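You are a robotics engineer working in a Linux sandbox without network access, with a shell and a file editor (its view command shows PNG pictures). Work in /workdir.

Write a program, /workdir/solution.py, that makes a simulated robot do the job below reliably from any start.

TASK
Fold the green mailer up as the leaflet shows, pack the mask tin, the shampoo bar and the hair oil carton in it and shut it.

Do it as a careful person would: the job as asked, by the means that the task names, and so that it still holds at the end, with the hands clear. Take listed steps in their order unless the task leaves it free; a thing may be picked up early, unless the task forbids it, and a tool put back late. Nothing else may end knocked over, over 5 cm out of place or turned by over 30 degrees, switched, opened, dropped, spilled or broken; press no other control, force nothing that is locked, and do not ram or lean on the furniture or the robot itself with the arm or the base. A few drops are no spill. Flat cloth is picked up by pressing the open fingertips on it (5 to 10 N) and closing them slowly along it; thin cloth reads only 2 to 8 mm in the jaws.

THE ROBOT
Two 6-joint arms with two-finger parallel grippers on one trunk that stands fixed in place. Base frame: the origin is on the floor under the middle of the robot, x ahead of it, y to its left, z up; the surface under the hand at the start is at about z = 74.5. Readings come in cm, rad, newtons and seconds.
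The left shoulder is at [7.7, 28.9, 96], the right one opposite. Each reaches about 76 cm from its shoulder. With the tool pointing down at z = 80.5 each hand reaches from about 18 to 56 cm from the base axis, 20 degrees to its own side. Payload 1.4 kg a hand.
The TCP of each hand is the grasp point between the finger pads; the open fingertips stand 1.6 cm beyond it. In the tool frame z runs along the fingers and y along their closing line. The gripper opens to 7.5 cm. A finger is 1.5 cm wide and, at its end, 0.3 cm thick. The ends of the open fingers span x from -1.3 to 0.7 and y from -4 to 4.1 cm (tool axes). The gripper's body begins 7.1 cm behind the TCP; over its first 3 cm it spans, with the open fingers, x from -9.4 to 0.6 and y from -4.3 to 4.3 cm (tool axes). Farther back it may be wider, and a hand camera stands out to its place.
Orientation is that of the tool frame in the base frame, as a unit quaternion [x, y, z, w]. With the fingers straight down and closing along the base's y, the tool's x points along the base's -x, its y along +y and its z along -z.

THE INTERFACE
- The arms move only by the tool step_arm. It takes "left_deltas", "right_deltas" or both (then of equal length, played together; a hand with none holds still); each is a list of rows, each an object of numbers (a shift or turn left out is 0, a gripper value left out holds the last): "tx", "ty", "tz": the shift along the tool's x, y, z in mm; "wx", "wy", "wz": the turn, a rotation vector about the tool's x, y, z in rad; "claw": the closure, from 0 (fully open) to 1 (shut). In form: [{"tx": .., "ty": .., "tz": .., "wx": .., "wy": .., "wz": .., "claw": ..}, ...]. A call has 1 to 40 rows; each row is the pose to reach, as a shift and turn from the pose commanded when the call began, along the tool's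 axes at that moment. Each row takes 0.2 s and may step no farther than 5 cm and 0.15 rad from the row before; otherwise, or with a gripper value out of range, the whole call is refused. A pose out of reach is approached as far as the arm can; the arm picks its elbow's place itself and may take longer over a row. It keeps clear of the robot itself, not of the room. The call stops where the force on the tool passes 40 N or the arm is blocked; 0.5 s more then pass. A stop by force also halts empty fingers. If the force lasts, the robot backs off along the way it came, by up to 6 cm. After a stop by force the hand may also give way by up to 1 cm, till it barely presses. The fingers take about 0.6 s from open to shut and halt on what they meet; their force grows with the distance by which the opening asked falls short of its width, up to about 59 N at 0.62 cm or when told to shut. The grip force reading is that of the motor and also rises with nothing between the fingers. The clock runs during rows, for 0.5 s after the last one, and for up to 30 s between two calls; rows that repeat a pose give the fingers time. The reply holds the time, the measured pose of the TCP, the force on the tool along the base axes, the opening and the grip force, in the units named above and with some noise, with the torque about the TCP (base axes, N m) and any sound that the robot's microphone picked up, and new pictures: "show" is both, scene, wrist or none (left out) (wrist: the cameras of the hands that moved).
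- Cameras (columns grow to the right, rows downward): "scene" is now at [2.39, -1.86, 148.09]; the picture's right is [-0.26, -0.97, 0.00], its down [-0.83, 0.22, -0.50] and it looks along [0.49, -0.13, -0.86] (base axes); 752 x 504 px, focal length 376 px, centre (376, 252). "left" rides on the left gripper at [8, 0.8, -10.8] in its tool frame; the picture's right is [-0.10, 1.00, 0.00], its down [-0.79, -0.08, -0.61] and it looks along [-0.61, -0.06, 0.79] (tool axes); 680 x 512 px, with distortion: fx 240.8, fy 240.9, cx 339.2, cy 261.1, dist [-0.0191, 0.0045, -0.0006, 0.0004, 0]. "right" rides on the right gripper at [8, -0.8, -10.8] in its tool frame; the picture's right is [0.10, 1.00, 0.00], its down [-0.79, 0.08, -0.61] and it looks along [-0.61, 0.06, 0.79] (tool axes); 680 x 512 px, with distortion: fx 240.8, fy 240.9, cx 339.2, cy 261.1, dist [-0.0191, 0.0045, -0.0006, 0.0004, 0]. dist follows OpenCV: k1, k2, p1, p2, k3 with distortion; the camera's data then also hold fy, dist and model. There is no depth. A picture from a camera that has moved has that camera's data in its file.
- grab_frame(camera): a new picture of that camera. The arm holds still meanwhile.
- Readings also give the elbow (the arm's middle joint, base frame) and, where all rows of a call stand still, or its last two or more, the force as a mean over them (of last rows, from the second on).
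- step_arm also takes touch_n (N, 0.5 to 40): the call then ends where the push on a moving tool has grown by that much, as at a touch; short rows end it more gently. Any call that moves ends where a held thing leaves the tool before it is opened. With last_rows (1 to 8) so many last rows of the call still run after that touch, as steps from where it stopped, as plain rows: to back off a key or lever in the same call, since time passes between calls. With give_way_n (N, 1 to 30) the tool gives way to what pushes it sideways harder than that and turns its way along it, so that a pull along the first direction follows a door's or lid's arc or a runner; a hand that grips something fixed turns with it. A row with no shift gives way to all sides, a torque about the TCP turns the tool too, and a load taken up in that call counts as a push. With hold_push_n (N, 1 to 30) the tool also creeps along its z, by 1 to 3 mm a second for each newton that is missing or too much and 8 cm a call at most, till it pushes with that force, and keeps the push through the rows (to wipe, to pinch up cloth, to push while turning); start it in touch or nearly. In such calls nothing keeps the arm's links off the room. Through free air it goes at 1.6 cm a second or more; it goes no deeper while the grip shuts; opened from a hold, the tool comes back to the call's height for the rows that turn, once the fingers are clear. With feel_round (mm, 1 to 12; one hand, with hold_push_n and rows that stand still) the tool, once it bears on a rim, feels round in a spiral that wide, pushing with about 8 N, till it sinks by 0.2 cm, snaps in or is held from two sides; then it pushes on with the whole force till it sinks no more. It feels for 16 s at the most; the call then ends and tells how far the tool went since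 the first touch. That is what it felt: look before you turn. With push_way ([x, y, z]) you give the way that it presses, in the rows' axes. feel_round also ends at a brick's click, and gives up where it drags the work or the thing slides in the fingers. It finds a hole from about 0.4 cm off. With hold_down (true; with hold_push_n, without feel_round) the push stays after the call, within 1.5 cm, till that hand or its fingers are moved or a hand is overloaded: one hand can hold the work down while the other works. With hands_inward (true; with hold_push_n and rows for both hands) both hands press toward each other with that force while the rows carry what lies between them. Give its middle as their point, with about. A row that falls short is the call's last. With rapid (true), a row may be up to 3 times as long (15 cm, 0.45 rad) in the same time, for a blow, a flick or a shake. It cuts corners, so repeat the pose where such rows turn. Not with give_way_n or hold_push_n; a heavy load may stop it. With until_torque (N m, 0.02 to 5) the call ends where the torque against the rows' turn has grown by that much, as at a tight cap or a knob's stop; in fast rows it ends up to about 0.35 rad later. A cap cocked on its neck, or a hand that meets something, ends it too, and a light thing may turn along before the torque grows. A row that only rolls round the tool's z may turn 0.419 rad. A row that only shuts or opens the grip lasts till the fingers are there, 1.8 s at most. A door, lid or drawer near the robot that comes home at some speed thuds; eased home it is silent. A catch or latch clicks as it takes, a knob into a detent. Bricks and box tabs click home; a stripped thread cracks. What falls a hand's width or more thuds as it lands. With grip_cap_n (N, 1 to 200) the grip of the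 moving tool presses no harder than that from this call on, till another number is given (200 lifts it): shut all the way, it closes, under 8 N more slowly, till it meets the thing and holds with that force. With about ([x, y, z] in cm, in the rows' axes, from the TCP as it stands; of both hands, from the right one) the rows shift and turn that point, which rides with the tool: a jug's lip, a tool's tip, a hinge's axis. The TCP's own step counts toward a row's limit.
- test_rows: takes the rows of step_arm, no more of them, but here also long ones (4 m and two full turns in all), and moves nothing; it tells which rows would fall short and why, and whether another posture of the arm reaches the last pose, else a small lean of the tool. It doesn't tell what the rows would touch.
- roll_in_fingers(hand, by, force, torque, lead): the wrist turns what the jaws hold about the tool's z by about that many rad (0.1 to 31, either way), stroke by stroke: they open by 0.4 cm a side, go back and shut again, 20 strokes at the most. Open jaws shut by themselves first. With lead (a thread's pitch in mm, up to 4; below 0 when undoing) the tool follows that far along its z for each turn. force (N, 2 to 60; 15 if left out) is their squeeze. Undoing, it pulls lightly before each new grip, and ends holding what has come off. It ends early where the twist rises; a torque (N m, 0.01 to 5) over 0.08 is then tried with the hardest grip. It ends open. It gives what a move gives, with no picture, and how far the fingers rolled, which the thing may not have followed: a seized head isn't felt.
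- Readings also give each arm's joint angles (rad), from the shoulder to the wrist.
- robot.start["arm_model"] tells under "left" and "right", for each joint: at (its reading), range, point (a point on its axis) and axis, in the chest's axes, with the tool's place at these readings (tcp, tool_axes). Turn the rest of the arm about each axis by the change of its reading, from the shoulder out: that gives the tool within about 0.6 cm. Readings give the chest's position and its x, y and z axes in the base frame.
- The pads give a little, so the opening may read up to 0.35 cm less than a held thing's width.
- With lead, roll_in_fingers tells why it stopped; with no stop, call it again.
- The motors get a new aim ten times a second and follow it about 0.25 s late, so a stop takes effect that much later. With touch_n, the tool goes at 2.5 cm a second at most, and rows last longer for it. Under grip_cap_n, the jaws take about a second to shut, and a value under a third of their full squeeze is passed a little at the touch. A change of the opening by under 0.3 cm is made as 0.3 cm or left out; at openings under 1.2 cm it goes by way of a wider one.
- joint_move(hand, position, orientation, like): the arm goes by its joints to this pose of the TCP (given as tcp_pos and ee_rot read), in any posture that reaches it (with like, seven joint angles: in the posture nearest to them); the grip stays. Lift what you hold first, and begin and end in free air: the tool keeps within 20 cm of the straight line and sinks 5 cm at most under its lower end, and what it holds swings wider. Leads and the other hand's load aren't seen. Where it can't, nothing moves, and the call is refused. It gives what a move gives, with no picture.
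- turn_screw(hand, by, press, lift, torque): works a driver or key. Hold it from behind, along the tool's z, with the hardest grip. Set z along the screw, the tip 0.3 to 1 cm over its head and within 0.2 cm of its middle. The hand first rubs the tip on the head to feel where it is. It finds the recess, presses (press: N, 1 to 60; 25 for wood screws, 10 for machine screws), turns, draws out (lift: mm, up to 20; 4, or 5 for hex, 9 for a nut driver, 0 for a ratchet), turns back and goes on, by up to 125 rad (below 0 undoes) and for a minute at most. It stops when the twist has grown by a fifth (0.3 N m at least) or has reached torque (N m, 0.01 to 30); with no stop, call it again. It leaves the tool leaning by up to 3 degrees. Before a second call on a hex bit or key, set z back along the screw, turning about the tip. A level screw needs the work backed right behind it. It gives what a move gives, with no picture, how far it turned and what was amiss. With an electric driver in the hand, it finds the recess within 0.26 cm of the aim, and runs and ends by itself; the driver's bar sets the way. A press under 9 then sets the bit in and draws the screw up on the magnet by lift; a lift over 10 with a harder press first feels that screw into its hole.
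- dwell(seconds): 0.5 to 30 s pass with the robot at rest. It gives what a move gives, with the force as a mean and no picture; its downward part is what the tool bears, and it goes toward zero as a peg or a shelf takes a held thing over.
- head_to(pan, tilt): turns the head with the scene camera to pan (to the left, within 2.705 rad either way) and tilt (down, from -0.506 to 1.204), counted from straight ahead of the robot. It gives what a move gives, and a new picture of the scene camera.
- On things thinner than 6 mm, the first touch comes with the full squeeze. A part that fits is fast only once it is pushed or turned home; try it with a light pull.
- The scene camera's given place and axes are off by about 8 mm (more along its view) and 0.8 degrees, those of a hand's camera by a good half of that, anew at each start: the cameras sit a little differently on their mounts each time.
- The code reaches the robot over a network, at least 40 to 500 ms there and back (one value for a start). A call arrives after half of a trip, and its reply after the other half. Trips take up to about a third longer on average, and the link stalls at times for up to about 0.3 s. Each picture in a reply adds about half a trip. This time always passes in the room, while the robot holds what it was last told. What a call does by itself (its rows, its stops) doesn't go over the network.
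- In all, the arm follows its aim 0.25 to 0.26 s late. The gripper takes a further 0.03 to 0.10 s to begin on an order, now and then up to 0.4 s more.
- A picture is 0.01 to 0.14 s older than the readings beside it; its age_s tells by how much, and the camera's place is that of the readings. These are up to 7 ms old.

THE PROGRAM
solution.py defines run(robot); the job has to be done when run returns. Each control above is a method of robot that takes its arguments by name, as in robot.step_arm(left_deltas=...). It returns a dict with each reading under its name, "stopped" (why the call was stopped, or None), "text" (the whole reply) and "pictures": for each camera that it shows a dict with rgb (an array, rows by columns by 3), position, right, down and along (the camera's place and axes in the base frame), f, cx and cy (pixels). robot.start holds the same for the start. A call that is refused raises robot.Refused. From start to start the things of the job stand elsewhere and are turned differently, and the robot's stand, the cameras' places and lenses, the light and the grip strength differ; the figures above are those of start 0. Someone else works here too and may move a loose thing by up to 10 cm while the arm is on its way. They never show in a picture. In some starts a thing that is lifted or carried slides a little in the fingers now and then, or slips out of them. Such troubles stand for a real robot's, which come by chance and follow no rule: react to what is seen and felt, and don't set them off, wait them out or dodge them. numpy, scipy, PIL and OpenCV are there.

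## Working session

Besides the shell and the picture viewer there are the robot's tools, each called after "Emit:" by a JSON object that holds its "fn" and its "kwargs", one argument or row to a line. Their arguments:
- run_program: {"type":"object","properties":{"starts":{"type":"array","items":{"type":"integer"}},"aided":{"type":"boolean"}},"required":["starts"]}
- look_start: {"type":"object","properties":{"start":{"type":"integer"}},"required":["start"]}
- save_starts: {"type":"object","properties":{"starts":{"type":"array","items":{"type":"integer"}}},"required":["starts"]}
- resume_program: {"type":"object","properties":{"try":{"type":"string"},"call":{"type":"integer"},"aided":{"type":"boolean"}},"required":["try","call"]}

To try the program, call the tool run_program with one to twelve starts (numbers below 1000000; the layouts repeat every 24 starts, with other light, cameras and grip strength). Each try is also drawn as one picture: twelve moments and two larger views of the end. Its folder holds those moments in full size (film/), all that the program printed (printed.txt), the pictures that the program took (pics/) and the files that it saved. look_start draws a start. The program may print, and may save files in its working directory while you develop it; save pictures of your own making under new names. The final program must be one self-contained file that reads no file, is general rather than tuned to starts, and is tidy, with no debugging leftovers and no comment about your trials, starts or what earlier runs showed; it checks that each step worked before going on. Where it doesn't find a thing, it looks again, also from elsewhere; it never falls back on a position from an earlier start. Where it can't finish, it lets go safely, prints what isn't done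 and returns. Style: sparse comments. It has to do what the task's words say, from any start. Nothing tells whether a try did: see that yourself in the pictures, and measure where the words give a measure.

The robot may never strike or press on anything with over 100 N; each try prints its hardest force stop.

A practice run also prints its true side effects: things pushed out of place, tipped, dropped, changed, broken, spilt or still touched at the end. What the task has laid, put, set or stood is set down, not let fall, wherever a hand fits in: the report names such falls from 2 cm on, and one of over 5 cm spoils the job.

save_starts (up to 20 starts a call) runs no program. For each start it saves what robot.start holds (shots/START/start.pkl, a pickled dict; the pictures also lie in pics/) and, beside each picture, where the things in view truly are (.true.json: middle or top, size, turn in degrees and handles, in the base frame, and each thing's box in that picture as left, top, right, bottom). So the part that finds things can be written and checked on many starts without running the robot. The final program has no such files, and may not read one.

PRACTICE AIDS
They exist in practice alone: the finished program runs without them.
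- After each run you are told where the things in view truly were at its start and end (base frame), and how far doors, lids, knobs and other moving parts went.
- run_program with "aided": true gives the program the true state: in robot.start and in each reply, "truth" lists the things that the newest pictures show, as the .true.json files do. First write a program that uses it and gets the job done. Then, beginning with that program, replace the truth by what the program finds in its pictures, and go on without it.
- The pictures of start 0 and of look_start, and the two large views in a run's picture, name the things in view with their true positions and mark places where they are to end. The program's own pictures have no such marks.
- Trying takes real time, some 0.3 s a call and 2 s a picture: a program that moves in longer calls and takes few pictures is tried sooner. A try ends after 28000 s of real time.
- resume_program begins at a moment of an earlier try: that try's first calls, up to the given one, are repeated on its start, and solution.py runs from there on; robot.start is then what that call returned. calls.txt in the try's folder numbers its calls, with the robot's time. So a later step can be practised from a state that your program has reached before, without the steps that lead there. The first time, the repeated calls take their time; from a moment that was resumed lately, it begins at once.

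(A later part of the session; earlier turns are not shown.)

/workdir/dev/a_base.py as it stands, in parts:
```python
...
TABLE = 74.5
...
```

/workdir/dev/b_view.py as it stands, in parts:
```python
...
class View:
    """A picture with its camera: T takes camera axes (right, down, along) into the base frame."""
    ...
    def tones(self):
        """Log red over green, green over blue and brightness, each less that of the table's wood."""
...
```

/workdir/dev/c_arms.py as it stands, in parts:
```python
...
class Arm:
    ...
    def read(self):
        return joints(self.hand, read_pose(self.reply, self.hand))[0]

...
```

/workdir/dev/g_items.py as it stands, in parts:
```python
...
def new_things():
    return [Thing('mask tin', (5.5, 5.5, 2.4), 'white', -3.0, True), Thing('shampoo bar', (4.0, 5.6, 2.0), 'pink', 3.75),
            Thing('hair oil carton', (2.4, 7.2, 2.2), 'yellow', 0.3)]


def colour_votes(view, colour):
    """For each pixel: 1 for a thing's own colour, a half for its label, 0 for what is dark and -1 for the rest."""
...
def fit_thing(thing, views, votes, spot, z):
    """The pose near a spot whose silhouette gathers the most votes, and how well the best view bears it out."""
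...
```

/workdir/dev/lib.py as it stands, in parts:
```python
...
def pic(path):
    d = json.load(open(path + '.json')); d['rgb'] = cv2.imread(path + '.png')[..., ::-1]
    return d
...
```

Emit:
{"fn": "run_program", "kwargs": {
  "starts": [1,3,9,19],
  "aided": true
}}

```text
start 1: the program ran to its end; ended at 178 s after 108 calls; force stops 0; side effects: none; picture: runs/058_start1/film.png
truly, at the start (base frame, cm): green mailer middle [46.8, 2.9, 74.6], turned 42.0 degrees; mask tin middle [46.9, -21.1, 75.7], turned 101.0 degrees; green mailer inside top [46.5, 3.2, 74.8], turned 42.0 degrees; shampoo bar middle [33.3, 39.8, 75.5], turned -21.0 degrees; hair oil carton middle [54.7, 26.0, 75.6], turned -73.0 degrees; green mailer tuck flap middle [29.4, 21.9, 74.6], turned to -0.0 degrees (shut 90.0, open 0.0); green mailer lid middle [35.0, 15.8, 74.6], turned to -0.0 degrees (shut 90.0, open 0.0); green mailer right lid wing middle [43.1, 23.3, 74.6], turned to 0.0 degrees (shut 90.0, open 0.0); green mailer left lid wing middle [26.8, 8.4, 74.6], turned to 0.0 degrees (shut 90.0, open 0.0); green mailer back wall middle [40.8, 9.4, 74.6], turned to -0.0 degrees (shut 90.0, open 0.0); green mailer right back ear middle [49.8, 17.4, 74.6], turned to 0.0 degrees (shut 90.0, open 0.0); green mailer left back ear middle [32.1, 1.2, 74.6], turned to 0.0 degrees (shut 90.0, open 0.0); green mailer left inner wall middle [32.1, -10.5, 74.6], turned to 0.0 degrees (shut 90.0, open 0.0); green mailer right outer wall middle [56.4, 11.7, 74.6], turned to -0.0 degrees (shut 90.0, open 0.0); green mailer left front ear middle [43.8, -11.6, 74.6], turned to -0.0 degrees (shut 90.0, open 0.0); green mailer right wall top middle [58.9, 14.0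, 74.6], turned to 0.0 degrees (shut 90.0, open 0.0)
truly, at the end (base frame, cm): green mailer middle [46.8, 2.9, 74.6], turned 42.0 degrees; mask tin middle [46.9, -21.1, 75.7], turned 101.0 degrees; green mailer inside top [46.5, 3.2, 74.8], turned 42.0 degrees; shampoo bar middle [33.3, 39.8, 75.5], turned -21.0 degrees; hair oil carton middle [49.5, 46.4, 75.6], turned -67.0 degrees; green mailer tuck flap middle [29.4, 21.9, 74.6], turned to -0.0 degrees (shut 90.0, open 0.0); green mailer lid middle [35.0, 15.8, 74.6], turned to -0.0 degrees (shut 90.0, open 0.0); green mailer right lid wing middle [43.1, 23.3, 74.6], turned to 0.0 degrees (shut 90.0, open 0.0); green mailer left inner wall middle [32.1, -10.5, 74.6], turned to 0.0 degrees (shut 90.0, open 0.0); green mailer back wall middle [40.8, 9.4, 74.6], turned to -0.0 degrees (shut 90.0, open 0.0); green mailer left lid wing middle [26.8, 8.4, 74.6], turned to 0.0 degrees (shut 90.0, open 0.0); green mailer left wall top middle [34.6, -8.2, 74.6], turned to 0.0 degrees (shut 90.0, open 0.0); green mailer right back ear middle [49.8, 17.4, 74.6], turned to 0.0 degrees (shut 90.0, open 0.0); green mailer left front ear middle [43.8, -11.6, 74.6], turned to -0.0 degrees (shut 90.0, open 0.0); green mailer left outer wall middle [37.2, -5.9, 74.6], turned to -0.0 degrees (shut 90.0, open 0.0); green mailer left back ear middle [32.1, 1.2, 74.6], turned to 0.0 degrees (shut 90.0, open 0.0)
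truly, parts that move: green mailer tuck flap turns from 90 (shut) to 0 (open) degrees: -0 at the start, -0 to -0 on the way, -0 at the end; green mailer lid turns from 90 (shut) to 0 (open) degrees: -0 at the start, -0 to -0 on the way, -0 at the end; green mailer right lid wing turns from 90 (shut) to 0 (open) degrees: 0 at the start, 0 to 0 on the way, 0 at the end; green mailer left lid wing turns from 90 (shut) to 0 (open) degrees: 0 at the start, 0 to 0 on the way, 0 at the end; green mailer back wall turns from 90 (shut) to 0 (open) degrees: -0 at the start, -0 to -0 on the way, -0 at the end; green mailer right back ear turns from 90 (shut) to 0 (open) degrees: 0 at the start, 0 to 0 on the way, 0 at the end; green mailer left back ear turns from 90 (shut) to 0 (open) degrees: 0 at the start, 0 to 0 on the way, 0 at the end; green mailer left inner wall turns from 90 (shut) to 0 (open) degrees: 0 at the start, 0 to 0 on the way, 0 at the end

start 3: the program ran to its end; ended at 493 s after 259 calls; force stops 0; side effects: none; picture: runs/058_start3/film.png
truly, at the start (base frame, cm): green mailer middle [42.5, 5.7, 74.6], turned -83.0 degrees; mask tin middle [48.1, -30.6, 75.7], turned 18.0 degrees; green mailer inside top [42.9, 5.7, 74.8], turned -83.0 degrees; shampoo bar middle [56.0, 26.2, 75.5], turned -172.0 degrees; hair oil carton middle [40.7, 35.6, 75.6], turned 131.0 degrees; green mailer left inner wall middle [40.0, 25.4, 74.6], turned to 0.0 degrees (shut 90.0, open 0.0); green mailer left wall top middle [40.5, 22.0, 74.6], turned to 0.0 degrees (shut 90.0, open 0.0); green mailer left outer wall middle [40.9, 18.6, 74.6], turned to -0.0 degrees (shut 90.0, open 0.0); green mailer left front ear middle [32.4, 16.5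, 74.6], turned to -0.0 degrees (shut 90.0, open 0.0); green mailer left back ear middle [49.6, 18.7, 74.6], turned to 0.0 degrees (shut 90.0, open 0.0); green mailer right front ear middle [35.4, -7.3, 74.6], turned to -0.0 degrees (shut 90.0, open 0.0); green mailer front wall middle [33.8, 4.6, 74.6], turned to 0.0 degrees (shut 90.0, open 0.0); green mailer right outer wall middle [44.2, -7.2, 74.6], turned to -0.0 degrees (shut 90.0, open 0.0); green mailer right wall top middle [44.6, -10.7, 74.6], turned to 0.0 degrees (shut 90.0, open 0.0); green mailer left lid wing middle [58.5, 18.8, 74.6], turned to 0.0 degrees (shut 90.0, open 0.0); green mailer right inner wall middle [45.0, -14.1, 74.6], turned to 0.0 degrees (shut 90.0, open 0.0)
truly, at the end (base frame, cm): green mailer middle [42.5, -8.0, 74.7], turned -11.0 degrees; mask tin middle [47.9, -43.8, 75.7], turned 180.0 degrees; green mailer inside top [42.5, -7.6, 74.8], turned -11.0 degrees; shampoo bar middle [61.4, 29.4, 75.5], turned -90.0 degrees; hair oil carton middle [48.8, 43.1, 75.6], turned 107.0 degrees; green mailer left front ear middle [29.1, -14.2, 74.7], turned to 0.1 degrees (shut 90.0, open 0.0); green mailer front wall middle [40.8, -16.6, 74.7], turned to 0.1 degrees (shut 90.0, open 0.0); green mailer left lid wing middle [35.0, 11.3, 74.7], turned to 0.3 degrees (shut 90.0, open 0.0); green mailer tuck flap middle [47.3, 17.3, 74.7], turned to 0.3 degrees (shut 90.0, open 0.0); green mailer left outer wall middle [29.7, -5.5, 74.7], turned to 0.0 degrees (shut 90.0, open 0.0); green mailer left wall top middle [26.3, -4.9, 74.7], turned to -0.0 degrees (shut 90.0, open 0.0); green mailer lid middle [45.8, 9.2, 74.7], turned to 0.0 degrees (shut 90.0, open 0.0); green mailer right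 front ear middle [52.6, -18.8, 74.7], turned to 0.0 degrees (shut 90.0, open 0.0); green mailer left inner wall middle [22.9, -4.2, 74.7], turned to -0.0 degrees (shut 90.0, open 0.0); green mailer left back ear middle [32.3, 2.8, 74.7], turned to 0.3 degrees (shut 90.0, open 0.0); green mailer back wall middle [44.1, 0.7, 74.7], turned to -0.1 degrees (shut 90.0, open 0.0)
truly, parts that move: green mailer left inner wall turns from 90 (shut) to 0 (open) degrees: 0 at the start, 0 to 0 on the way, -0 at the end; green mailer left wall top turns from 90 (shut) to 0 (open) degrees: 0 at the start, 0 to 0 on the way, -0 at the end; green mailer left outer wall turns from 90 (shut) to 0 (open) degrees: -0 at the start, -0 to 0.1 on the way, 0 at the end; green mailer left front ear turns from 90 (shut) to 0 (open) degrees: -0 at the start, -0 to 0.1 on the way, 0.1 at the end; green mailer left back ear turns from 90 (shut) to 0 (open) degrees: 0 at the start, 0 to 0.3 on the way, 0.3 at the end; green mailer right front ear turns from 90 (shut) to 0 (open) degrees: -0 at the start, -0 to 0.1 on the way, 0 at the end; green mailer front wall turns from 90 (shut) to 0 (open) degrees: 0 at the start, 0 to 0.2 on the way, 0.1 at the end; green mailer right outer wall turns from 90 (shut) to 0 (open) degrees: -0 at the start, -0 to 0.1 on the way, 0 at the end

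start 9: the program ran to its end; ended at 185 s after 108 calls; force stops 0; side effects: none; picture: runs/058_start9/film.png
truly, at the start (base frame, cm): green mailer middle [48.8, -10.5, 74.6], turned -141.0 degrees; mask tin middle [33.9, -40.1, 75.7], turned 163.0 degrees; green mailer inside top [49.1, -10.8, 74.8], turned -141.0 degrees; shampoo bar middle [43.7, 17.5, 75.5], turned 42.0 degrees; hair oil carton middle [48.0, 28.3, 75.6], turned 104.0 degrees; green mailer right inner wall middle [33.4, -23.1, 74.6], turned to 0.0 degrees (shut 90.0, open 0.0); green mailer right wall top middle [36.1, -20.9, 74.6], turned to 0.0 degrees (shut 90.0, open 0.0); green mailer right front ear middle [34.1, -11.4, 74.6], turned to -0.0 degrees (shut 90.0, open 0.0); green mailer right outer wall middle [38.8, -18.7, 74.6], turned to -0.0 degrees (shut 90.0, open 0.0); green mailer front wall middle [43.3, -3.7, 74.6], turned to 0.0 degrees (shut 90.0, open 0.0); green mailer left front ear middle [52.6, 3.8, 74.6], turned to -0.0 degrees (shut 90.0, open 0.0); green mailer right back ear middle [45.0, -24.8, 74.6], turned to 0.0 degrees (shut 90.0, open 0.0); green mailer back wall middle [54.4, -17.3, 74.6], turned to -0.0 degrees (shut 90.0, open 0.0); green mailer right lid wing middle [51.4, -31.0, 74.6], turned to 0.0 degrees (shut 90.0, open 0.0); green mailer left outer wall middle [58.9, -2.3, 74.6], turned to -0.0 degrees (shut 90.0, open 0.0); green mailer left wall top middle [61.6, -0.1, 74.6], turned to 0.0 degrees (shut 90.0, open 0.0)
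truly, at the end (base frame, cm): green mailer middle [48.8, -10.5, 74.6], turned -141.0 degrees; mask tin middle [33.9, -40.1, 75.7], turned 163.0 degrees; green mailer inside top [49.1, -10.8, 74.8], turned -141.0 degrees; shampoo bar middle [43.7, 17.5, 75.5], turned 42.0 degrees; hair oil carton middle [49.7, 44.2, 75.6], turned 107.0 degrees; green mailer right inner wall middle [33.4, -23.1, 74.6], turned to 0.0 degrees (shut 90.0, open 0.0); green mailer right wall top middle [36.1, -20.9, 74.6], turned to 0.0 degrees (shut 90.0, open 0.0); green mailer right outer wall middle [38.8, -18.7, 74.6], turned to -0.0 degrees (shut 90.0, open 0.0); green mailer right back ear middle [45.0, -24.8, 74.6], turned to 0.0 degrees (shut 90.0, open 0.0); green mailer right front ear middle [34.1, -11.4, 74.6], turned to -0.0 degrees (shut 90.0, open 0.0); green mailer right lid wing middle [51.4, -31.0, 74.6], turned to 0.0 degrees (shut 90.0, open 0.0); green mailer back wall middle [54.4, -17.3, 74.6], turned to -0.0 degrees (shut 90.0, open 0.0); green mailer front wall middle [43.3, -3.7, 74.6], turned to 0.0 degrees (shut 90.0, open 0.0); green mailer lid middle [59.9, -24.0, 74.6], turned to -0.0 degrees (shut 90.0, open 0.0); green mailer left front ear middle [52.6, 3.8, 74.6], turned to -0.0 degrees (shut 90.0, open 0.0); green mailer tuck flap middle [65.1, -30.4, 74.6], turned to -0.0 degrees (shut 90.0, open 0.0)
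truly, parts that move: green mailer right inner wall turns from 90 (shut) to 0 (open) degrees: 0 at the start, 0 to 0 on the way, 0 at the end; green mailer right wall top turns from 90 (shut) to 0 (open) degrees: 0 at the start, 0 to 0 on the way, 0 at the end; green mailer right front ear turns from 90 (shut) to 0 (open) degrees: -0 at the start, -0 to -0 on the way, -0 at the end; green mailer right outer wall turns from 90 (shut) to 0 (open) degrees: -0 at the start, -0 to -0 on the way, -0 at the end; green mailer front wall turns from 90 (shut) to 0 (open) degrees: 0 at the start, 0 to 0 on the way, 0 at the end; green mailer left front ear turns from 90 (shut) to 0 (open) degrees: -0 at the start, -0 to -0 on the way, -0 at the end; green mailer right back ear turns from 90 (shut) to 0 (open) degrees: 0 at the start, 0 to 0 on the way, 0 at the end; green mailer back wall turns from 90 (shut) to 0 (open) degrees: -0 at the start, -0 to -0 on the way, -0 at the end

start 19: the program ran to its end; ended at 203 s after 146 calls; force stops 0; side effects: none; picture: runs/058_start19/film.png
truly, at the start (base frame, cm): green mailer middle [46.1, -0.7, 74.6], turned -76.0 degrees; mask tin middle [65.2, -27.9, 75.7], turned 84.0 degrees; green mailer inside top [46.5, -0.6, 74.8], turned -76.0 degrees; shampoo bar middle [36.1, 26.1, 75.5], turned 105.0 degrees; hair oil carton middle [75.9, 14.9, 75.6], turned 178.0 degrees; green mailer left inner wall middle [41.5, 18.6, 74.6], turned to 0.0 degrees (shut 90.0, open 0.0); green mailer left wall top middle [42.3, 15.3, 74.6], turned to 0.0 degrees (shut 90.0, open 0.0); green mailer right front ear middle [40.5, -14.4, 74.6], turned to -0.0 degrees (shut 90.0, open 0.0); green mailer left front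 ear middle [34.9, 8.9, 74.6], turned to -0.0 degrees (shut 90.0, open 0.0); green mailer left outer wall middle [43.1, 11.9, 74.6], turned to -0.0 degrees (shut 90.0, open 0.0); green mailer front wall middle [37.6, -2.8, 74.6], turned to 0.0 degrees (shut 90.0, open 0.0); green mailer left back ear middle [51.8, 13.0, 74.6], turned to 0.0 degrees (shut 90.0, open 0.0); green mailer right outer wall middle [49.2, -13.4, 74.6], turned to -0.0 degrees (shut 90.0, open 0.0); green mailer right wall top middle [50.0, -16.7, 74.6], turned to 0.0 degrees (shut 90.0, open 0.0); green mailer right inner wall middle [50.8, -20.1, 74.6], turned to 0.0 degrees (shut 90.0, open 0.0); green mailer right back ear middle [57.4, -10.3, 74.6], turned to 0.0 degrees (shut 90.0, open 0.0)
truly, at the end (base frame, cm): green mailer middle [46.1, -0.7, 74.6], turned -76.0 degrees; mask tin middle [65.2, -27.9, 75.7], turned 84.0 degrees; green mailer inside top [46.5, -0.6, 74.8], turned -76.0 degrees; shampoo bar middle [36.1, 26.1, 75.5], turned 105.0 degrees; hair oil carton middle [75.9, 14.9, 75.6], turned 178.0 degrees; green mailer left inner wall middle [41.5, 18.6, 74.6], turned to 0.0 degrees (shut 90.0, open 0.0); green mailer left wall top middle [42.3, 15.3, 74.6], turned to 0.0 degrees (shut 90.0, open 0.0); green mailer right front ear middle [40.5, -14.4, 74.6], turned to -0.0 degrees (shut 90.0, open 0.0); green mailer left outer wall middle [43.1, 11.9, 74.6], turned to -0.0 degrees (shut 90.0, open 0.0); green mailer left front ear middle [34.9, 8.9, 74.6], turned to -0.0 degrees (shut 90.0, open 0.0); green mailer right inner wall middle [50.8, -20.1, 74.6], turned to 0.0 degrees (shut 90.0, open 0.0); green mailer right wall top middle [50.0, -16.7, 74.6], turned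 to 0.0 degrees (shut 90.0, open 0.0); green mailer right outer wall middle [49.2, -13.4, 74.6], turned to -0.0 degrees (shut 90.0, open 0.0); green mailer left back ear middle [51.8, 13.0, 74.6], turned to 0.0 degrees (shut 90.0, open 0.0); green mailer front wall middle [37.6, -2.8, 74.6], turned to 0.0 degrees (shut 90.0, open 0.0); green mailer left lid wing middle [60.6, 14.1, 74.6], turned to 0.0 degrees (shut 90.0, open 0.0)
truly, parts that move: green mailer left inner wall turns from 90 (shut) to 0 (open) degrees: 0 at the start, 0 to 0 on the way, 0 at the end; green mailer left wall top turns from 90 (shut) to 0 (open) degrees: 0 at the start, 0 to 0 on the way, 0 at the end; green mailer right front ear turns from 90 (shut) to 0 (open) degrees: -0 at the start, -0 to -0 on the way, -0 at the end; green mailer left front ear turns from 90 (shut) to 0 (open) degrees: -0 at the start, -0 to -0 on the way, -0 at the end; green mailer left outer wall turns from 90 (shut) to 0 (open) degrees: -0 at the start, -0 to -0 on the way, -0 at the end; green mailer front wall turns from 90 (shut) to 0 (open) degrees: 0 at the start, 0 to 0 on the way, 0 at the end; green mailer left back ear turns from 90 (shut) to 0 (open) degrees: 0 at the start, 0 to 0 on the way, 0 at the end; green mailer right outer wall turns from 90 (shut) to 0 (open) degrees: -0 at the start, -0 to -0 on the way, -0 at the end
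```

```bash
cd /workdir; for s in 1 3 9 19; do echo "=== $s"; cut -c1-220 runs/058_start$s/log.txt; done
```

```text
=== 1
calibration [45.58  3.23] 42.702558986520216 0.51 [14, 14]
table 19.0 70.5 -49.0 69.5
      things tin [ 45.8 -20.8] e[-0.2 -0. ] bar [31.9 40.2] e[0.3 0.2] carton [53.5 26.4] e[ 0.3 -0. ]
   cp 68
== set the hair oil carton aside 112.4
aside hair oil carton left -15 [48. 47.]
   seen hair oil carton [-0.1 -0.1] 0
   taken l err [-0.1 -0.2 -0.2] F [-0. -0.  1.] w 2.38 
   over l err [-0.  -0.2 -0.3] F [-0. -0.  2.] w 2.38 
      held off [0.2 0.3 0.1] tilt 0
   down l err [-0.2 -0.2 -0.1] F [ 0.  0. -2.] w 2.38 
      obs2 [46.8, 2.9] 42.0 
FAILED 177.7 Traceback (most recent call last):
  File "solution.py", line 1648, in lay_straight
    self.until(f'set the {thing.name} aside', lambda: out_of_the_way(thing), set_aside, thing, areas, tries=5, thing=thing)
    ~~~~~~~~~~^^^^^^^^^^^^^^^^^^^^^^^^^^^^^^^^^^^^^^^^^^^^^^^^^^^^^^^^^^^^^^^^^^^^^^^^^^^^^^^^^^^^^^^^^^^^^^^^^^^^^^^^^^^^^
  File "solution.py", line 1634, in until
    self.find_things([thing])
    ~~~~~~~~~~~~~~~~^^^^^^^^^
  File "solution.py", line 1604, in find_things
    raise Trouble(f'the {things[0].name} is not to be seen')
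<run_path>.Trouble: the hair oil carton is not to be seen

=== 3
calibration [43.2   5.72] -82.30269433109183 0.4 [14, 14]
table 26.0 75.5 -54.5 69.5
      things tin [ 49.  -30.6] e[-0.2 -0.1] bar [56.9 26.5] e[0.4 0.1] carton [41.3 35.7] e[0.3 0.1]
   cp 68
== set the hair oil carton aside 115.5
aside hair oil carton left 0 [49. 43.]
   seen hair oil carton [-0.2 -0. ] 0
   taken l err [-0.3 -0.  -0.4] F [-0.  0.  3.] w 2.37 
   over l err [0.3 0.3 0. ] F [-0. -0. -1.] w 2.37 
      held off [-0.   0.2  0.3] tilt 0
   down l err [ 0.1  0.3 -0.3] F [-0. -0. -1.] w 2.37 
      obs2 [42.5, 5.7] -83.0 
      things tin [ 49.  -30.6] e[-0.2 -0.1] bar [56.9 26.5] e[0.4 0.1] carton [49.7 44.9] e[0.7 1.7]
   cp 97
== set the mask tin aside 163.6
aside mask tin right 15 [ 49. -44.]
   seen mask tin [ 0.1 -0. ] 0
   taken r err [-0.2 -0.1 -0.2] F [ 0. -0.  0.] w 5.38 
   over r err [ 0.1 -0.3  0.1] F [-0.  0.  1.] w 5.38 
      held off [-0.  -0.4  0.1] tilt 0
   down r err [-0.1 -0.1 -0.1] F [-0.  0. -0.] w 5.38 
      obs4 [42.5, 5.7] -83.0 
      things tin [56.4 27.6] e[ 7.2 71.3] bar [56.9 26.5] e[0.4 0.1] carton [49.7 44.9] e[0.7 1.7]
   cp 126
== set the mask tin aside 217.7
aside mask tin left -30 [61.  38.5]
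TROUBLE the mask tin is not where it was
      obs5 [42.5, 5.7] -83.0 
      obs6 [42.5, 5.7] -83.0 
      things tin [ 49.  -43.5] e[-0.2  0.2] bar [56.9 26.5] e[0.4 0.1] carton [49.7 44.9] e[0.7 1.7]
   cp 140
== set the shampoo bar aside 235.2
aside shampoo bar left -30 [62.5 29.5]
   seen shampoo bar [-0.1 -0.4] 4
   taken l err [-0.1  0.3 -0.3] F [-0.  0.  1.] w 3.97 
   over l err [-0.  -0.4  0. ] F [-0.  0.  1.] w 3.97 
      held off [0.3 0.3 0.2] tilt 0
   down l err [-0.4 -0.1 -0.2] F [-1. -0. -0.] w 3.97 
      obs8 [42.5, 5.7] -83.0 
      things tin [ 49.  -43.5] e[-0.2  0.2] bar [61.8 29.7] e[-0.   0.1] carton [49.7 44.9] e[0.7 1.7]
   cp 169
== lay the blank straight 278.3
      obs10 [41.1, -0.9] -51.0 
   cp 182
== lay the blank straight 311.5
      obs12 [41.4, -4.8] -33.0 
   cp 193
== lay the blank straight 338.6
      obs14 [41.6, -6.7] -24.0 
   cp 204
== lay the blank straight 364.8
      obs16 [41.9, -7.4] -18.0 
   cp 215
== lay the blank straight 390.0
      obs18 [42.2, -7.8] -15.0 
   cp 226
== lay the blank straight 415.8
      obs20 [42.3, -7.8] -14.0 
   cp 237
== lay the blank straight 441.2
      obs22 [42.3, -7.9] -12.0 
   cp 248
== lay the blank straight 466.1
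      obs24 [42.5, -8.0] -11.0 
   cp 259
FAILED 491.2 Traceback (most recent call last):
  File "solution.py", line 1802, in guarded
    for step in steps: step(job)
                       ~~~~^^^^^
  File "solution.py", line 1649, in lay_straight
    self.until('lay the blank straight', lambda: near(self.box.M, across, 2, 5), slide_blank, across, tries=8)
    ~~~~~~~~~~^^^^^^^^^^^^^^^^^^^^^^^^^^^^^^^^^^^^^^^^^^^^^^^^^^^^^^^^^^^^^^^^^^^^^^^^^^^^^^^^^^^^^^^^^^^^^^^^
  File "solution.py", line 1637, in until
    raise Trouble(f'could not {what}')
<run_path>.Trouble: could not lay the blank straight

=== 9
calibration [ 48.01 -10.78] -140.17701499096972 0.51 [14, 14]
table 24.0 73.0 -59.5 69.5
      things tin [ 33.1 -40.6] e[-0.4 -0. ] bar [42.6 17.3] e[0.1 0.2] carton [46.7 28.1] e[0.  0.1]
   cp 68
== set the hair oil carton aside 113.6
aside hair oil carton left 0 [48.5 44. ]
   seen hair oil carton [ 0.1 -0.1] 0
   taken l err [-0.   0.4 -0.1] F [ 0. -0. -0.] w 2.35 
   over l err [ 0.3 -0.2 -0. ] F [-0. -0.  1.] w 2.35 
      held off [0.3 0.4 0. ] tilt 1
   down l err [-0.  -0.1 -0.2] F [ 0. -0. -2.] w 2.35 
      obs2 [48.8, -10.5] -141.0 
FAILED 184.4 Traceback (most recent call last):
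  File "solution.py", line 1648, in lay_straight
    self.until(f'set the {thing.name} aside', lambda: out_of_the_way(thing), set_aside, thing, areas, tries=5, thing=thing)
    ~~~~~~~~~~^^^^^^^^^^^^^^^^^^^^^^^^^^^^^^^^^^^^^^^^^^^^^^^^^^^^^^^^^^^^^^^^^^^^^^^^^^^^^^^^^^^^^^^^^^^^^^^^^^^^^^^^^^^^^
  File "solution.py", line 1634, in until
    self.find_things([thing])
    ~~~~~~~~~~~~~~~~^^^^^^^^^
  File "solution.py", line 1604, in find_things
    raise Trouble(f'the {things[0].name} is not to be seen')
<run_path>.Trouble: the hair oil carton is not to be seen

=== 19
calibration [44.35  0.56] -75.60792554830412 0.59 [14, 14]
table 28.0 82.0 -63.5 69.5
      things tin [ 63.9 -26.4] e[0.3 0.1] bar [34.  27.4] e[-0.2  0.1] carton [73.9 16.5] e[-0.1  0.1]
   cp 68
== set the shampoo bar aside 101.3
aside shampoo bar left 0 [48. 43.]
TROUBLE the shampoo bar is not where it was
      obs1 [46.1, -0.7] -76.0 
      obs2 [46.1, -0.7] -76.0 
      things tin [ 63.9 -26.4] e[0.3 0.1] bar [33.9 27.5] e[-0.3  0.2] carton [73.9 16.5] e[-0.1  0.1]
   cp 86
== set the shampoo bar aside 127.3
aside shampoo bar left 0 [48. 43.]
TROUBLE the shampoo bar is not where it was
      obs3 [46.1, -0.7] -76.0 
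      obs4 [46.1, -0.7] -76.0 
      things tin [ 63.9 -26.4] e[0.3 0.1] bar [33.9 27.5] e[-0.3  0.2] carton [73.9 16.5] e[-0.1  0.1]
   cp 101
== set the shampoo bar aside 145.5
aside shampoo bar left 0 [48. 43.]
TROUBLE the shampoo bar is not where it was
      obs5 [46.1, -0.7] -76.0 
      obs6 [46.1, -0.7] -76.0 
      things tin [ 63.9 -26.4] e[0.3 0.1] bar [33.9 27.5] e[-0.3  0.2] carton [73.9 16.5] e[-0.1  0.1]
   cp 116
== set the shampoo bar aside 164.2
aside shampoo bar left 0 [48. 43.]
TROUBLE the shampoo bar is not where it was
      obs7 [46.1, -0.7] -76.0 
      obs8 [46.1, -0.7] -76.0 
      things tin [ 63.9 -26.4] e[0.3 0.1] bar [33.9 27.4] e[-0.3  0.1] carton [73.9 16.5] e[-0.1  0.1]
   cp 131
== set the shampoo bar aside 183.4
aside shampoo bar left 0 [48. 43.]
TROUBLE the shampoo bar is not where it was
      obs9 [46.1, -0.7] -76.0 
      obs10 [46.1, -0.7] -76.0 
      things tin [ 63.9 -26.4] e[0.3 0.1] bar [33.9 27.4] e[-0.3  0.1] carton [73.9 16.5] e[-0.1  0.1]
   cp 146
FAILED 202.2 Traceback (most recent call last):
  File "solution.py", line 1802, in guarded
    for step in steps: step(job)
                       ~~~~^^^^^
  File "solution.py", line 1648, in lay_straight
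    self.until(f'set the {thing.name} aside', lambda: out_of_the_way(thing), set_aside, thing, areas, tries=5, thing=thing)
    ~~~~~~~~~~^^^^^^^^^^^^^^^^^^^^^^^^^^^^^^^^^^^^^^^^^^^^^^^^^^^^^^^^^^^^^^^^^^^^^^^^^^^^^^^^^^^^^^^^^^^^^^^^^^^^^^^^^^^^^
  File "solution.py", line 1637, in until
    raise Trouble(f'could not {what}')
<run_path>.Trouble: could not set the shampoo bar aside
```

View /workdir/runs/058_start3/film.png

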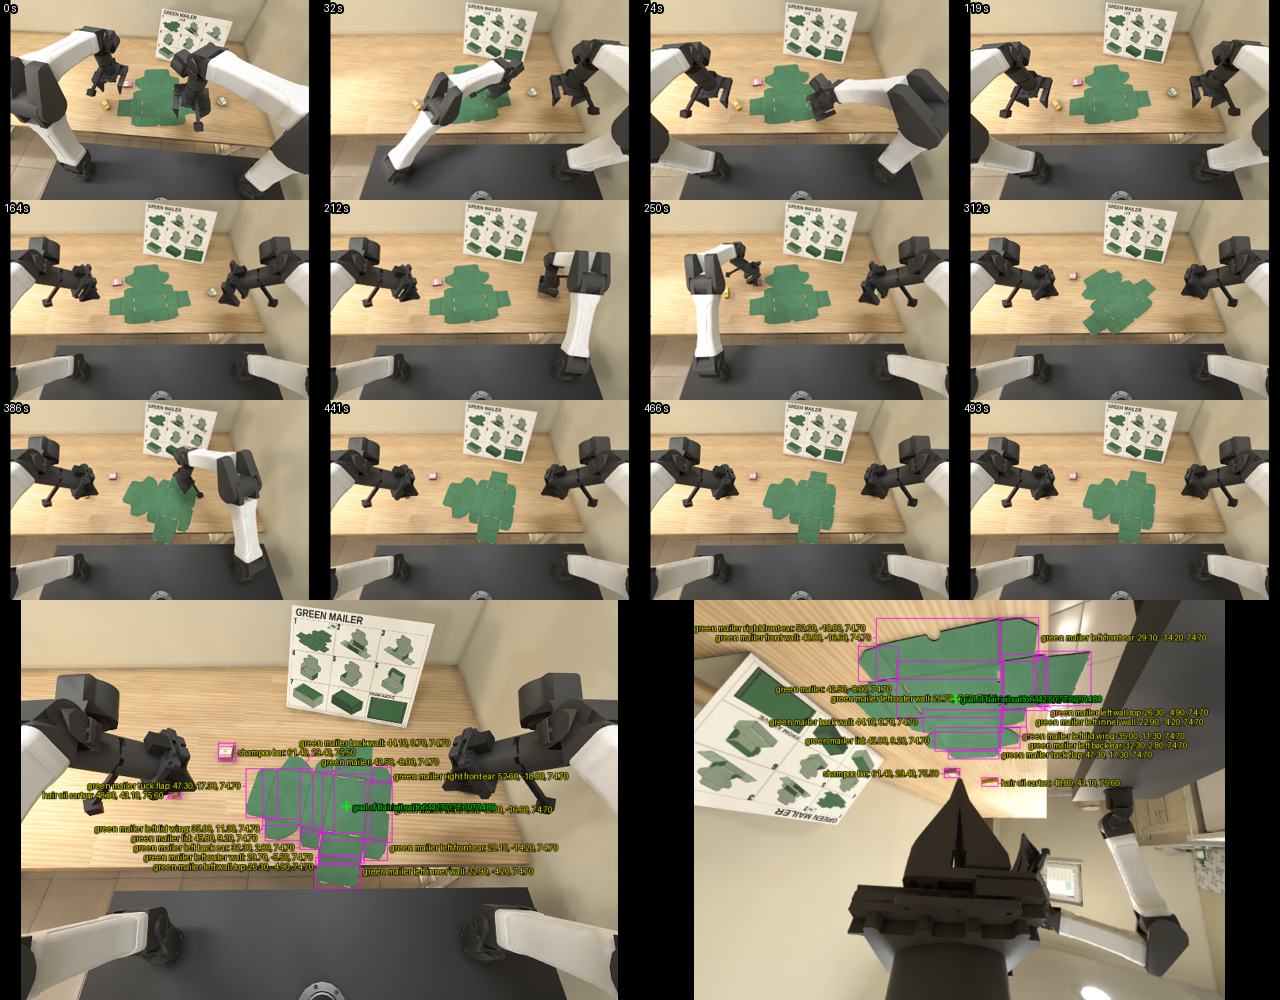

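```bash
cd /workdir && cat dev/lib.py dev/mont.py dev/off.py; ls runs/058_start1 runs/058_start1/pics | head -100 | tr '\n' ' '; tail -15 runs/058_start1/calls.txt | cut -c1-200
```

```text
import glob, pickle, sys
for f in sorted(glob.glob('/workdir/dev/[a-w]_*.py')): exec(compile(open(f).read(), f, 'exec'))
sys.path.insert(0, '/workdir/dev')
from mont import mont
np.set_printoptions(precision=2, suppress=True, linewidth=200)
def unview(d):
    v = View.__new__(View); v.__dict__.update(d); return v
import json
def pic(path):
    d = json.load(open(path + '.json')); d['rgb'] = cv2.imread(path + '.png')[..., ::-1]
    return d
def rec(path):
    d = pickle.load(open(path if path.startswith('/') else '/workdir/runs/' + path, 'rb'))
    for c, v in d['views'].items():
        T = v['T']
        d['views'][c] = View(dict(rgb=cv2.imdecode(v['png'], 1), position=T[:3, 3], right=T[:3, 0], down=T[:3, 1], along=T[:3, 2], f=v['f'][0], fy=v['f'][1], cx=v['c'][0], cy=v['c'][1], dist=v['dist']))
    return d
import sys, cv2, numpy as np, glob
def mont(files, out, cols=2, scale=1.0):
    ims=[]
    for f in files:
        im=cv2.imread(f) if isinstance(f,str) else f
        im=cv2.resize(im,None,fx=scale,fy=scale,interpolation=cv2.INTER_AREA if scale<1 else cv2.INTER_CUBIC)
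        if isinstance(f,str): cv2.putText(im,f.split('/')[-1][:-4],(4,16),0,0.5,(0,0,255),1)
        ims.append(im)
    H=max(i.shape[0] for i in ims);W=max(i.shape[1] for i in ims)
    rows=(len(ims)+cols-1)//cols
    M=np.zeros((H*rows,W*cols,3),np.uint8)
    for k,i in enumerate(ims): M[k//cols*H:k//cols*H+i.shape[0],k%cols*W:k%cols*W+i.shape[1]]=i
    cv2.imwrite(out,M)
if __name__=='__main__':
    mont(sys.argv[3:],'/workdir/tmp/m.png',int(sys.argv[1]),float(sys.argv[2]))
# offline stand-in: a rig with nominal arms, no robot
import os, time
exec(open('/workdir/dev/lib.py').read())
os.chdir('/workdir/tmp'); exec(open('/workdir/dev/x_dev.py').read()); log = print
class Fake:
    start = pickle.load(open('/workdir/shots/6/start.pkl', 'rb'))
A = Rig(Fake)
def put(hand, aim): A.arm[hand].aim = aim
for h in HANDS: put(h, Aim(pose([30, 34 * SIDE[h], 95], DOWN), 7.5))
runs/058_start1: calls.txt cp_68.pkl film film.png log.txt pics printed.txt rec_001.pkl rec_002.pkl solution.py  runs/058_start1/pics: 000_left.json 000_left.png 000_right.json 000_right.png 000_scene.json 000_scene.png 001_scene.json 001_scene.png 003_scene.json 003_scene.png 004_left.json 004_left.png 006_left.json 006_left.png 009_left.json 009_left.png 012_left.json 012_left.png 014_left.json 014_left.png 017_left.json 017_left.png 019_left.json 019_left.png 022_left.json 022_left.png 024_left.json 024_left.png 026_left.json 026_left.png 029_left.json 029_left.png 032_left.json 032_left.png 034_left.json 034_left.png 037_left.json 037_left.png 039_left.json 039_left.png 042_right.json 042_right.png 044_right.json 044_right.png 047_right.json 047_right.png 049_right.json 049_right.png 051_right.json 051_right.png 054_right.json 054_right.png 057_right.json 057_right.png 059_right.json 059_right.png 061_right.json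 061_right.png 064_right.json 064_right.png 066_right.json 066_right.png 069_right.json 069_right.png 072_right.json 072_right.png 074_right.json 074_right.png 077_right.json 077_right.png 079_scene.json 079_scene.png 080_scene.json 080_scene.png 081_scene.json 081_scene.png 082_left.json 082_left.png 083_right.json 083_right.png 087_left.json 087_left.png 100_left.json 100_left.png 112_scene.json 112_scene.png 113_left.json 94 154.5 s grab_frame
95 154.7 s grab_frame
96 155.0 s grab_frame
97 155.1 s grab_frame
98 155.3 s grab_frame
99 161.2 s step_arm
100 166.1 s step_arm
101 166.2 s grab_frame
102 166.4 s grab_frame
103 166.6 s grab_frame
104 172.8 s step_arm
105 177.7 s step_arm
106 177.8 s grab_frame
107 178.0 s grab_frame
108 178.1 s grab_frame
```

```bash
cd /workdir && ls runs/058_start19/pics/*.png | tail -n +36 | head -12; python3 dev/mont.py 3 0.62 $(ls runs/058_start19/pics/*_left.png | tail -n +17 | head -2) $(ls runs/058_start1/pics/*.png | tail -9 | head -4)
```

```text
runs/058_start19/pics/077_scene.png
runs/058_start19/pics/078_scene.png
runs/058_start19/pics/079_scene.png
runs/058_start19/pics/080_left.png
runs/058_start19/pics/081_right.png
runs/058_start19/pics/085_left.png
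runs/058_start19/pics/091_scene.png
runs/058_start19/pics/092_left.png
runs/058_start19/pics/093_right.png
runs/058_start19/pics/097_scene.png
runs/058_start19/pics/098_left.png
runs/058_start19/pics/099_right.png
```

View /workdir/tmp/m.png

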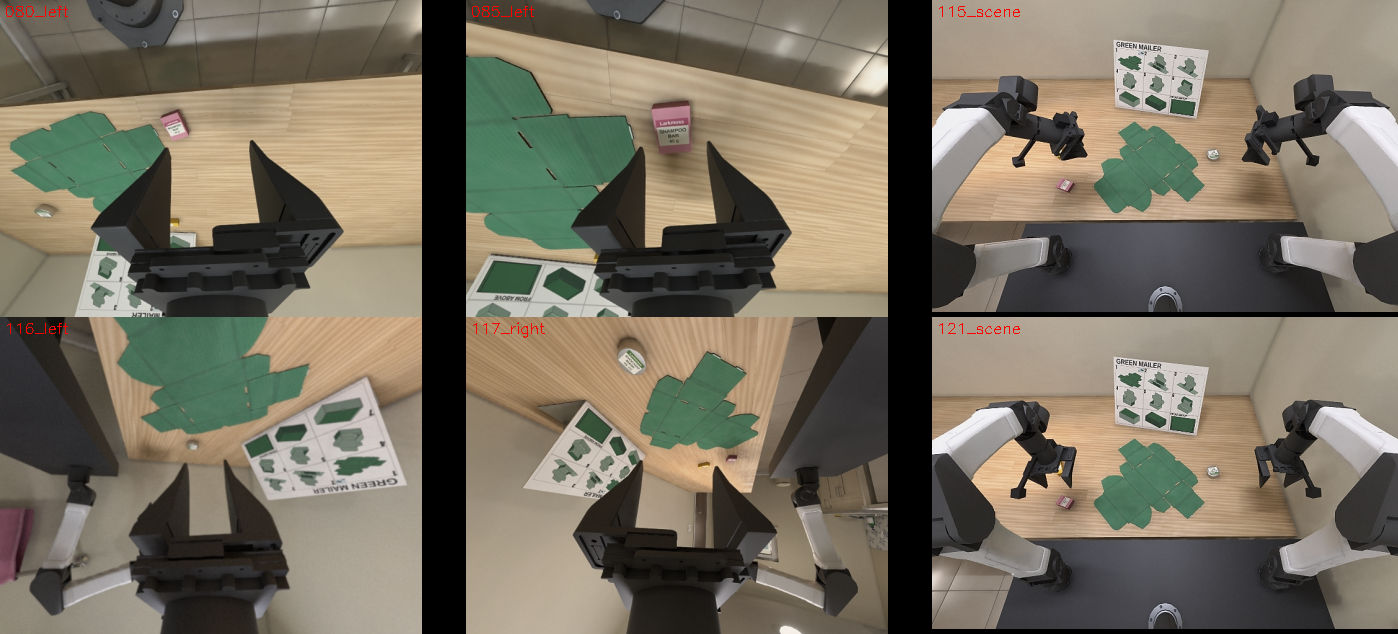

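```bash
cd /workdir && cat > tmp/t3.py <<'E'
exec(open('/workdir/dev/lib.py').read())
v = View(pic('/workdir/runs/058_start19/pics/085_left'))
th = new_things()[1]
votes = colour_votes(v, 'pink')
print(v.tones[200:250:8, 335], v.rgb[200:250:8, 335], v.tones[170:200:8,335])
im = np.hstack([v.rgb[100:320, 220:440, ::-1], np.repeat(((votes[100:320, 220:440, None] + 1) * 127).astype(np.uint8), 3, 2)])
cv2.imwrite('/workdir/tmp/m.png', cv2.resize(im, None, fx=2.5, fy=2.5))
print(fit_thing(th, [v], [votes], np.array([35,27,TABLE+1]), TABLE))
E
python3 tmp/t3.py; cat runs/058_start19/pics/085_left.json | head -c 600
```

```text
[[ 0.34 -0.36 -0.65]
 [-0.12 -0.11 -0.38]
 [-0.1  -0.11 -0.18]
 [-0.09 -0.06 -0.33]
 [-0.04 -0.09 -0.29]
 [ 0.27 -0.22 -0.78]
 [ 0.1   0.1  -0.89]] [[121  69  82]
 [ 89  89  77]
 [144 141 127]
 [118 114  96]
 [131 121 105]
 [108  71  71]
 [ 79  62  43]] [[ 0.35 -0.12 -1.04]
 [ 0.2  -0.3  -0.19]
 [ 0.2  -0.3  -0.23]
 [ 0.42 -0.39 -0.67]]
(np.float64(0.7733634311512415), array([[ 0.24,  0.97,  0.  , 35.8 ],
       [-0.97,  0.24,  0.  , 25.8 ],
       [ 0.  ,  0.  ,  1.  , 74.5 ],
       [ 0.  ,  0.  ,  0.  ,  1.  ]]))
{"position": [28.27, 24.87, 92.42], "right": [-0.1463, 0.9891, 0.0194], "down": [0.7956, 0.106, 0.5964], "along": [0.5878, 0.1027, -0.8024], "f": 240.8, "cx": 339.2, "cy": 261.1, "fy": 240.9, "dist": [-0.0191, 0.0045, -0.0006, 0.0004, 0], "model": "radial", "age_s": 0.025}
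```

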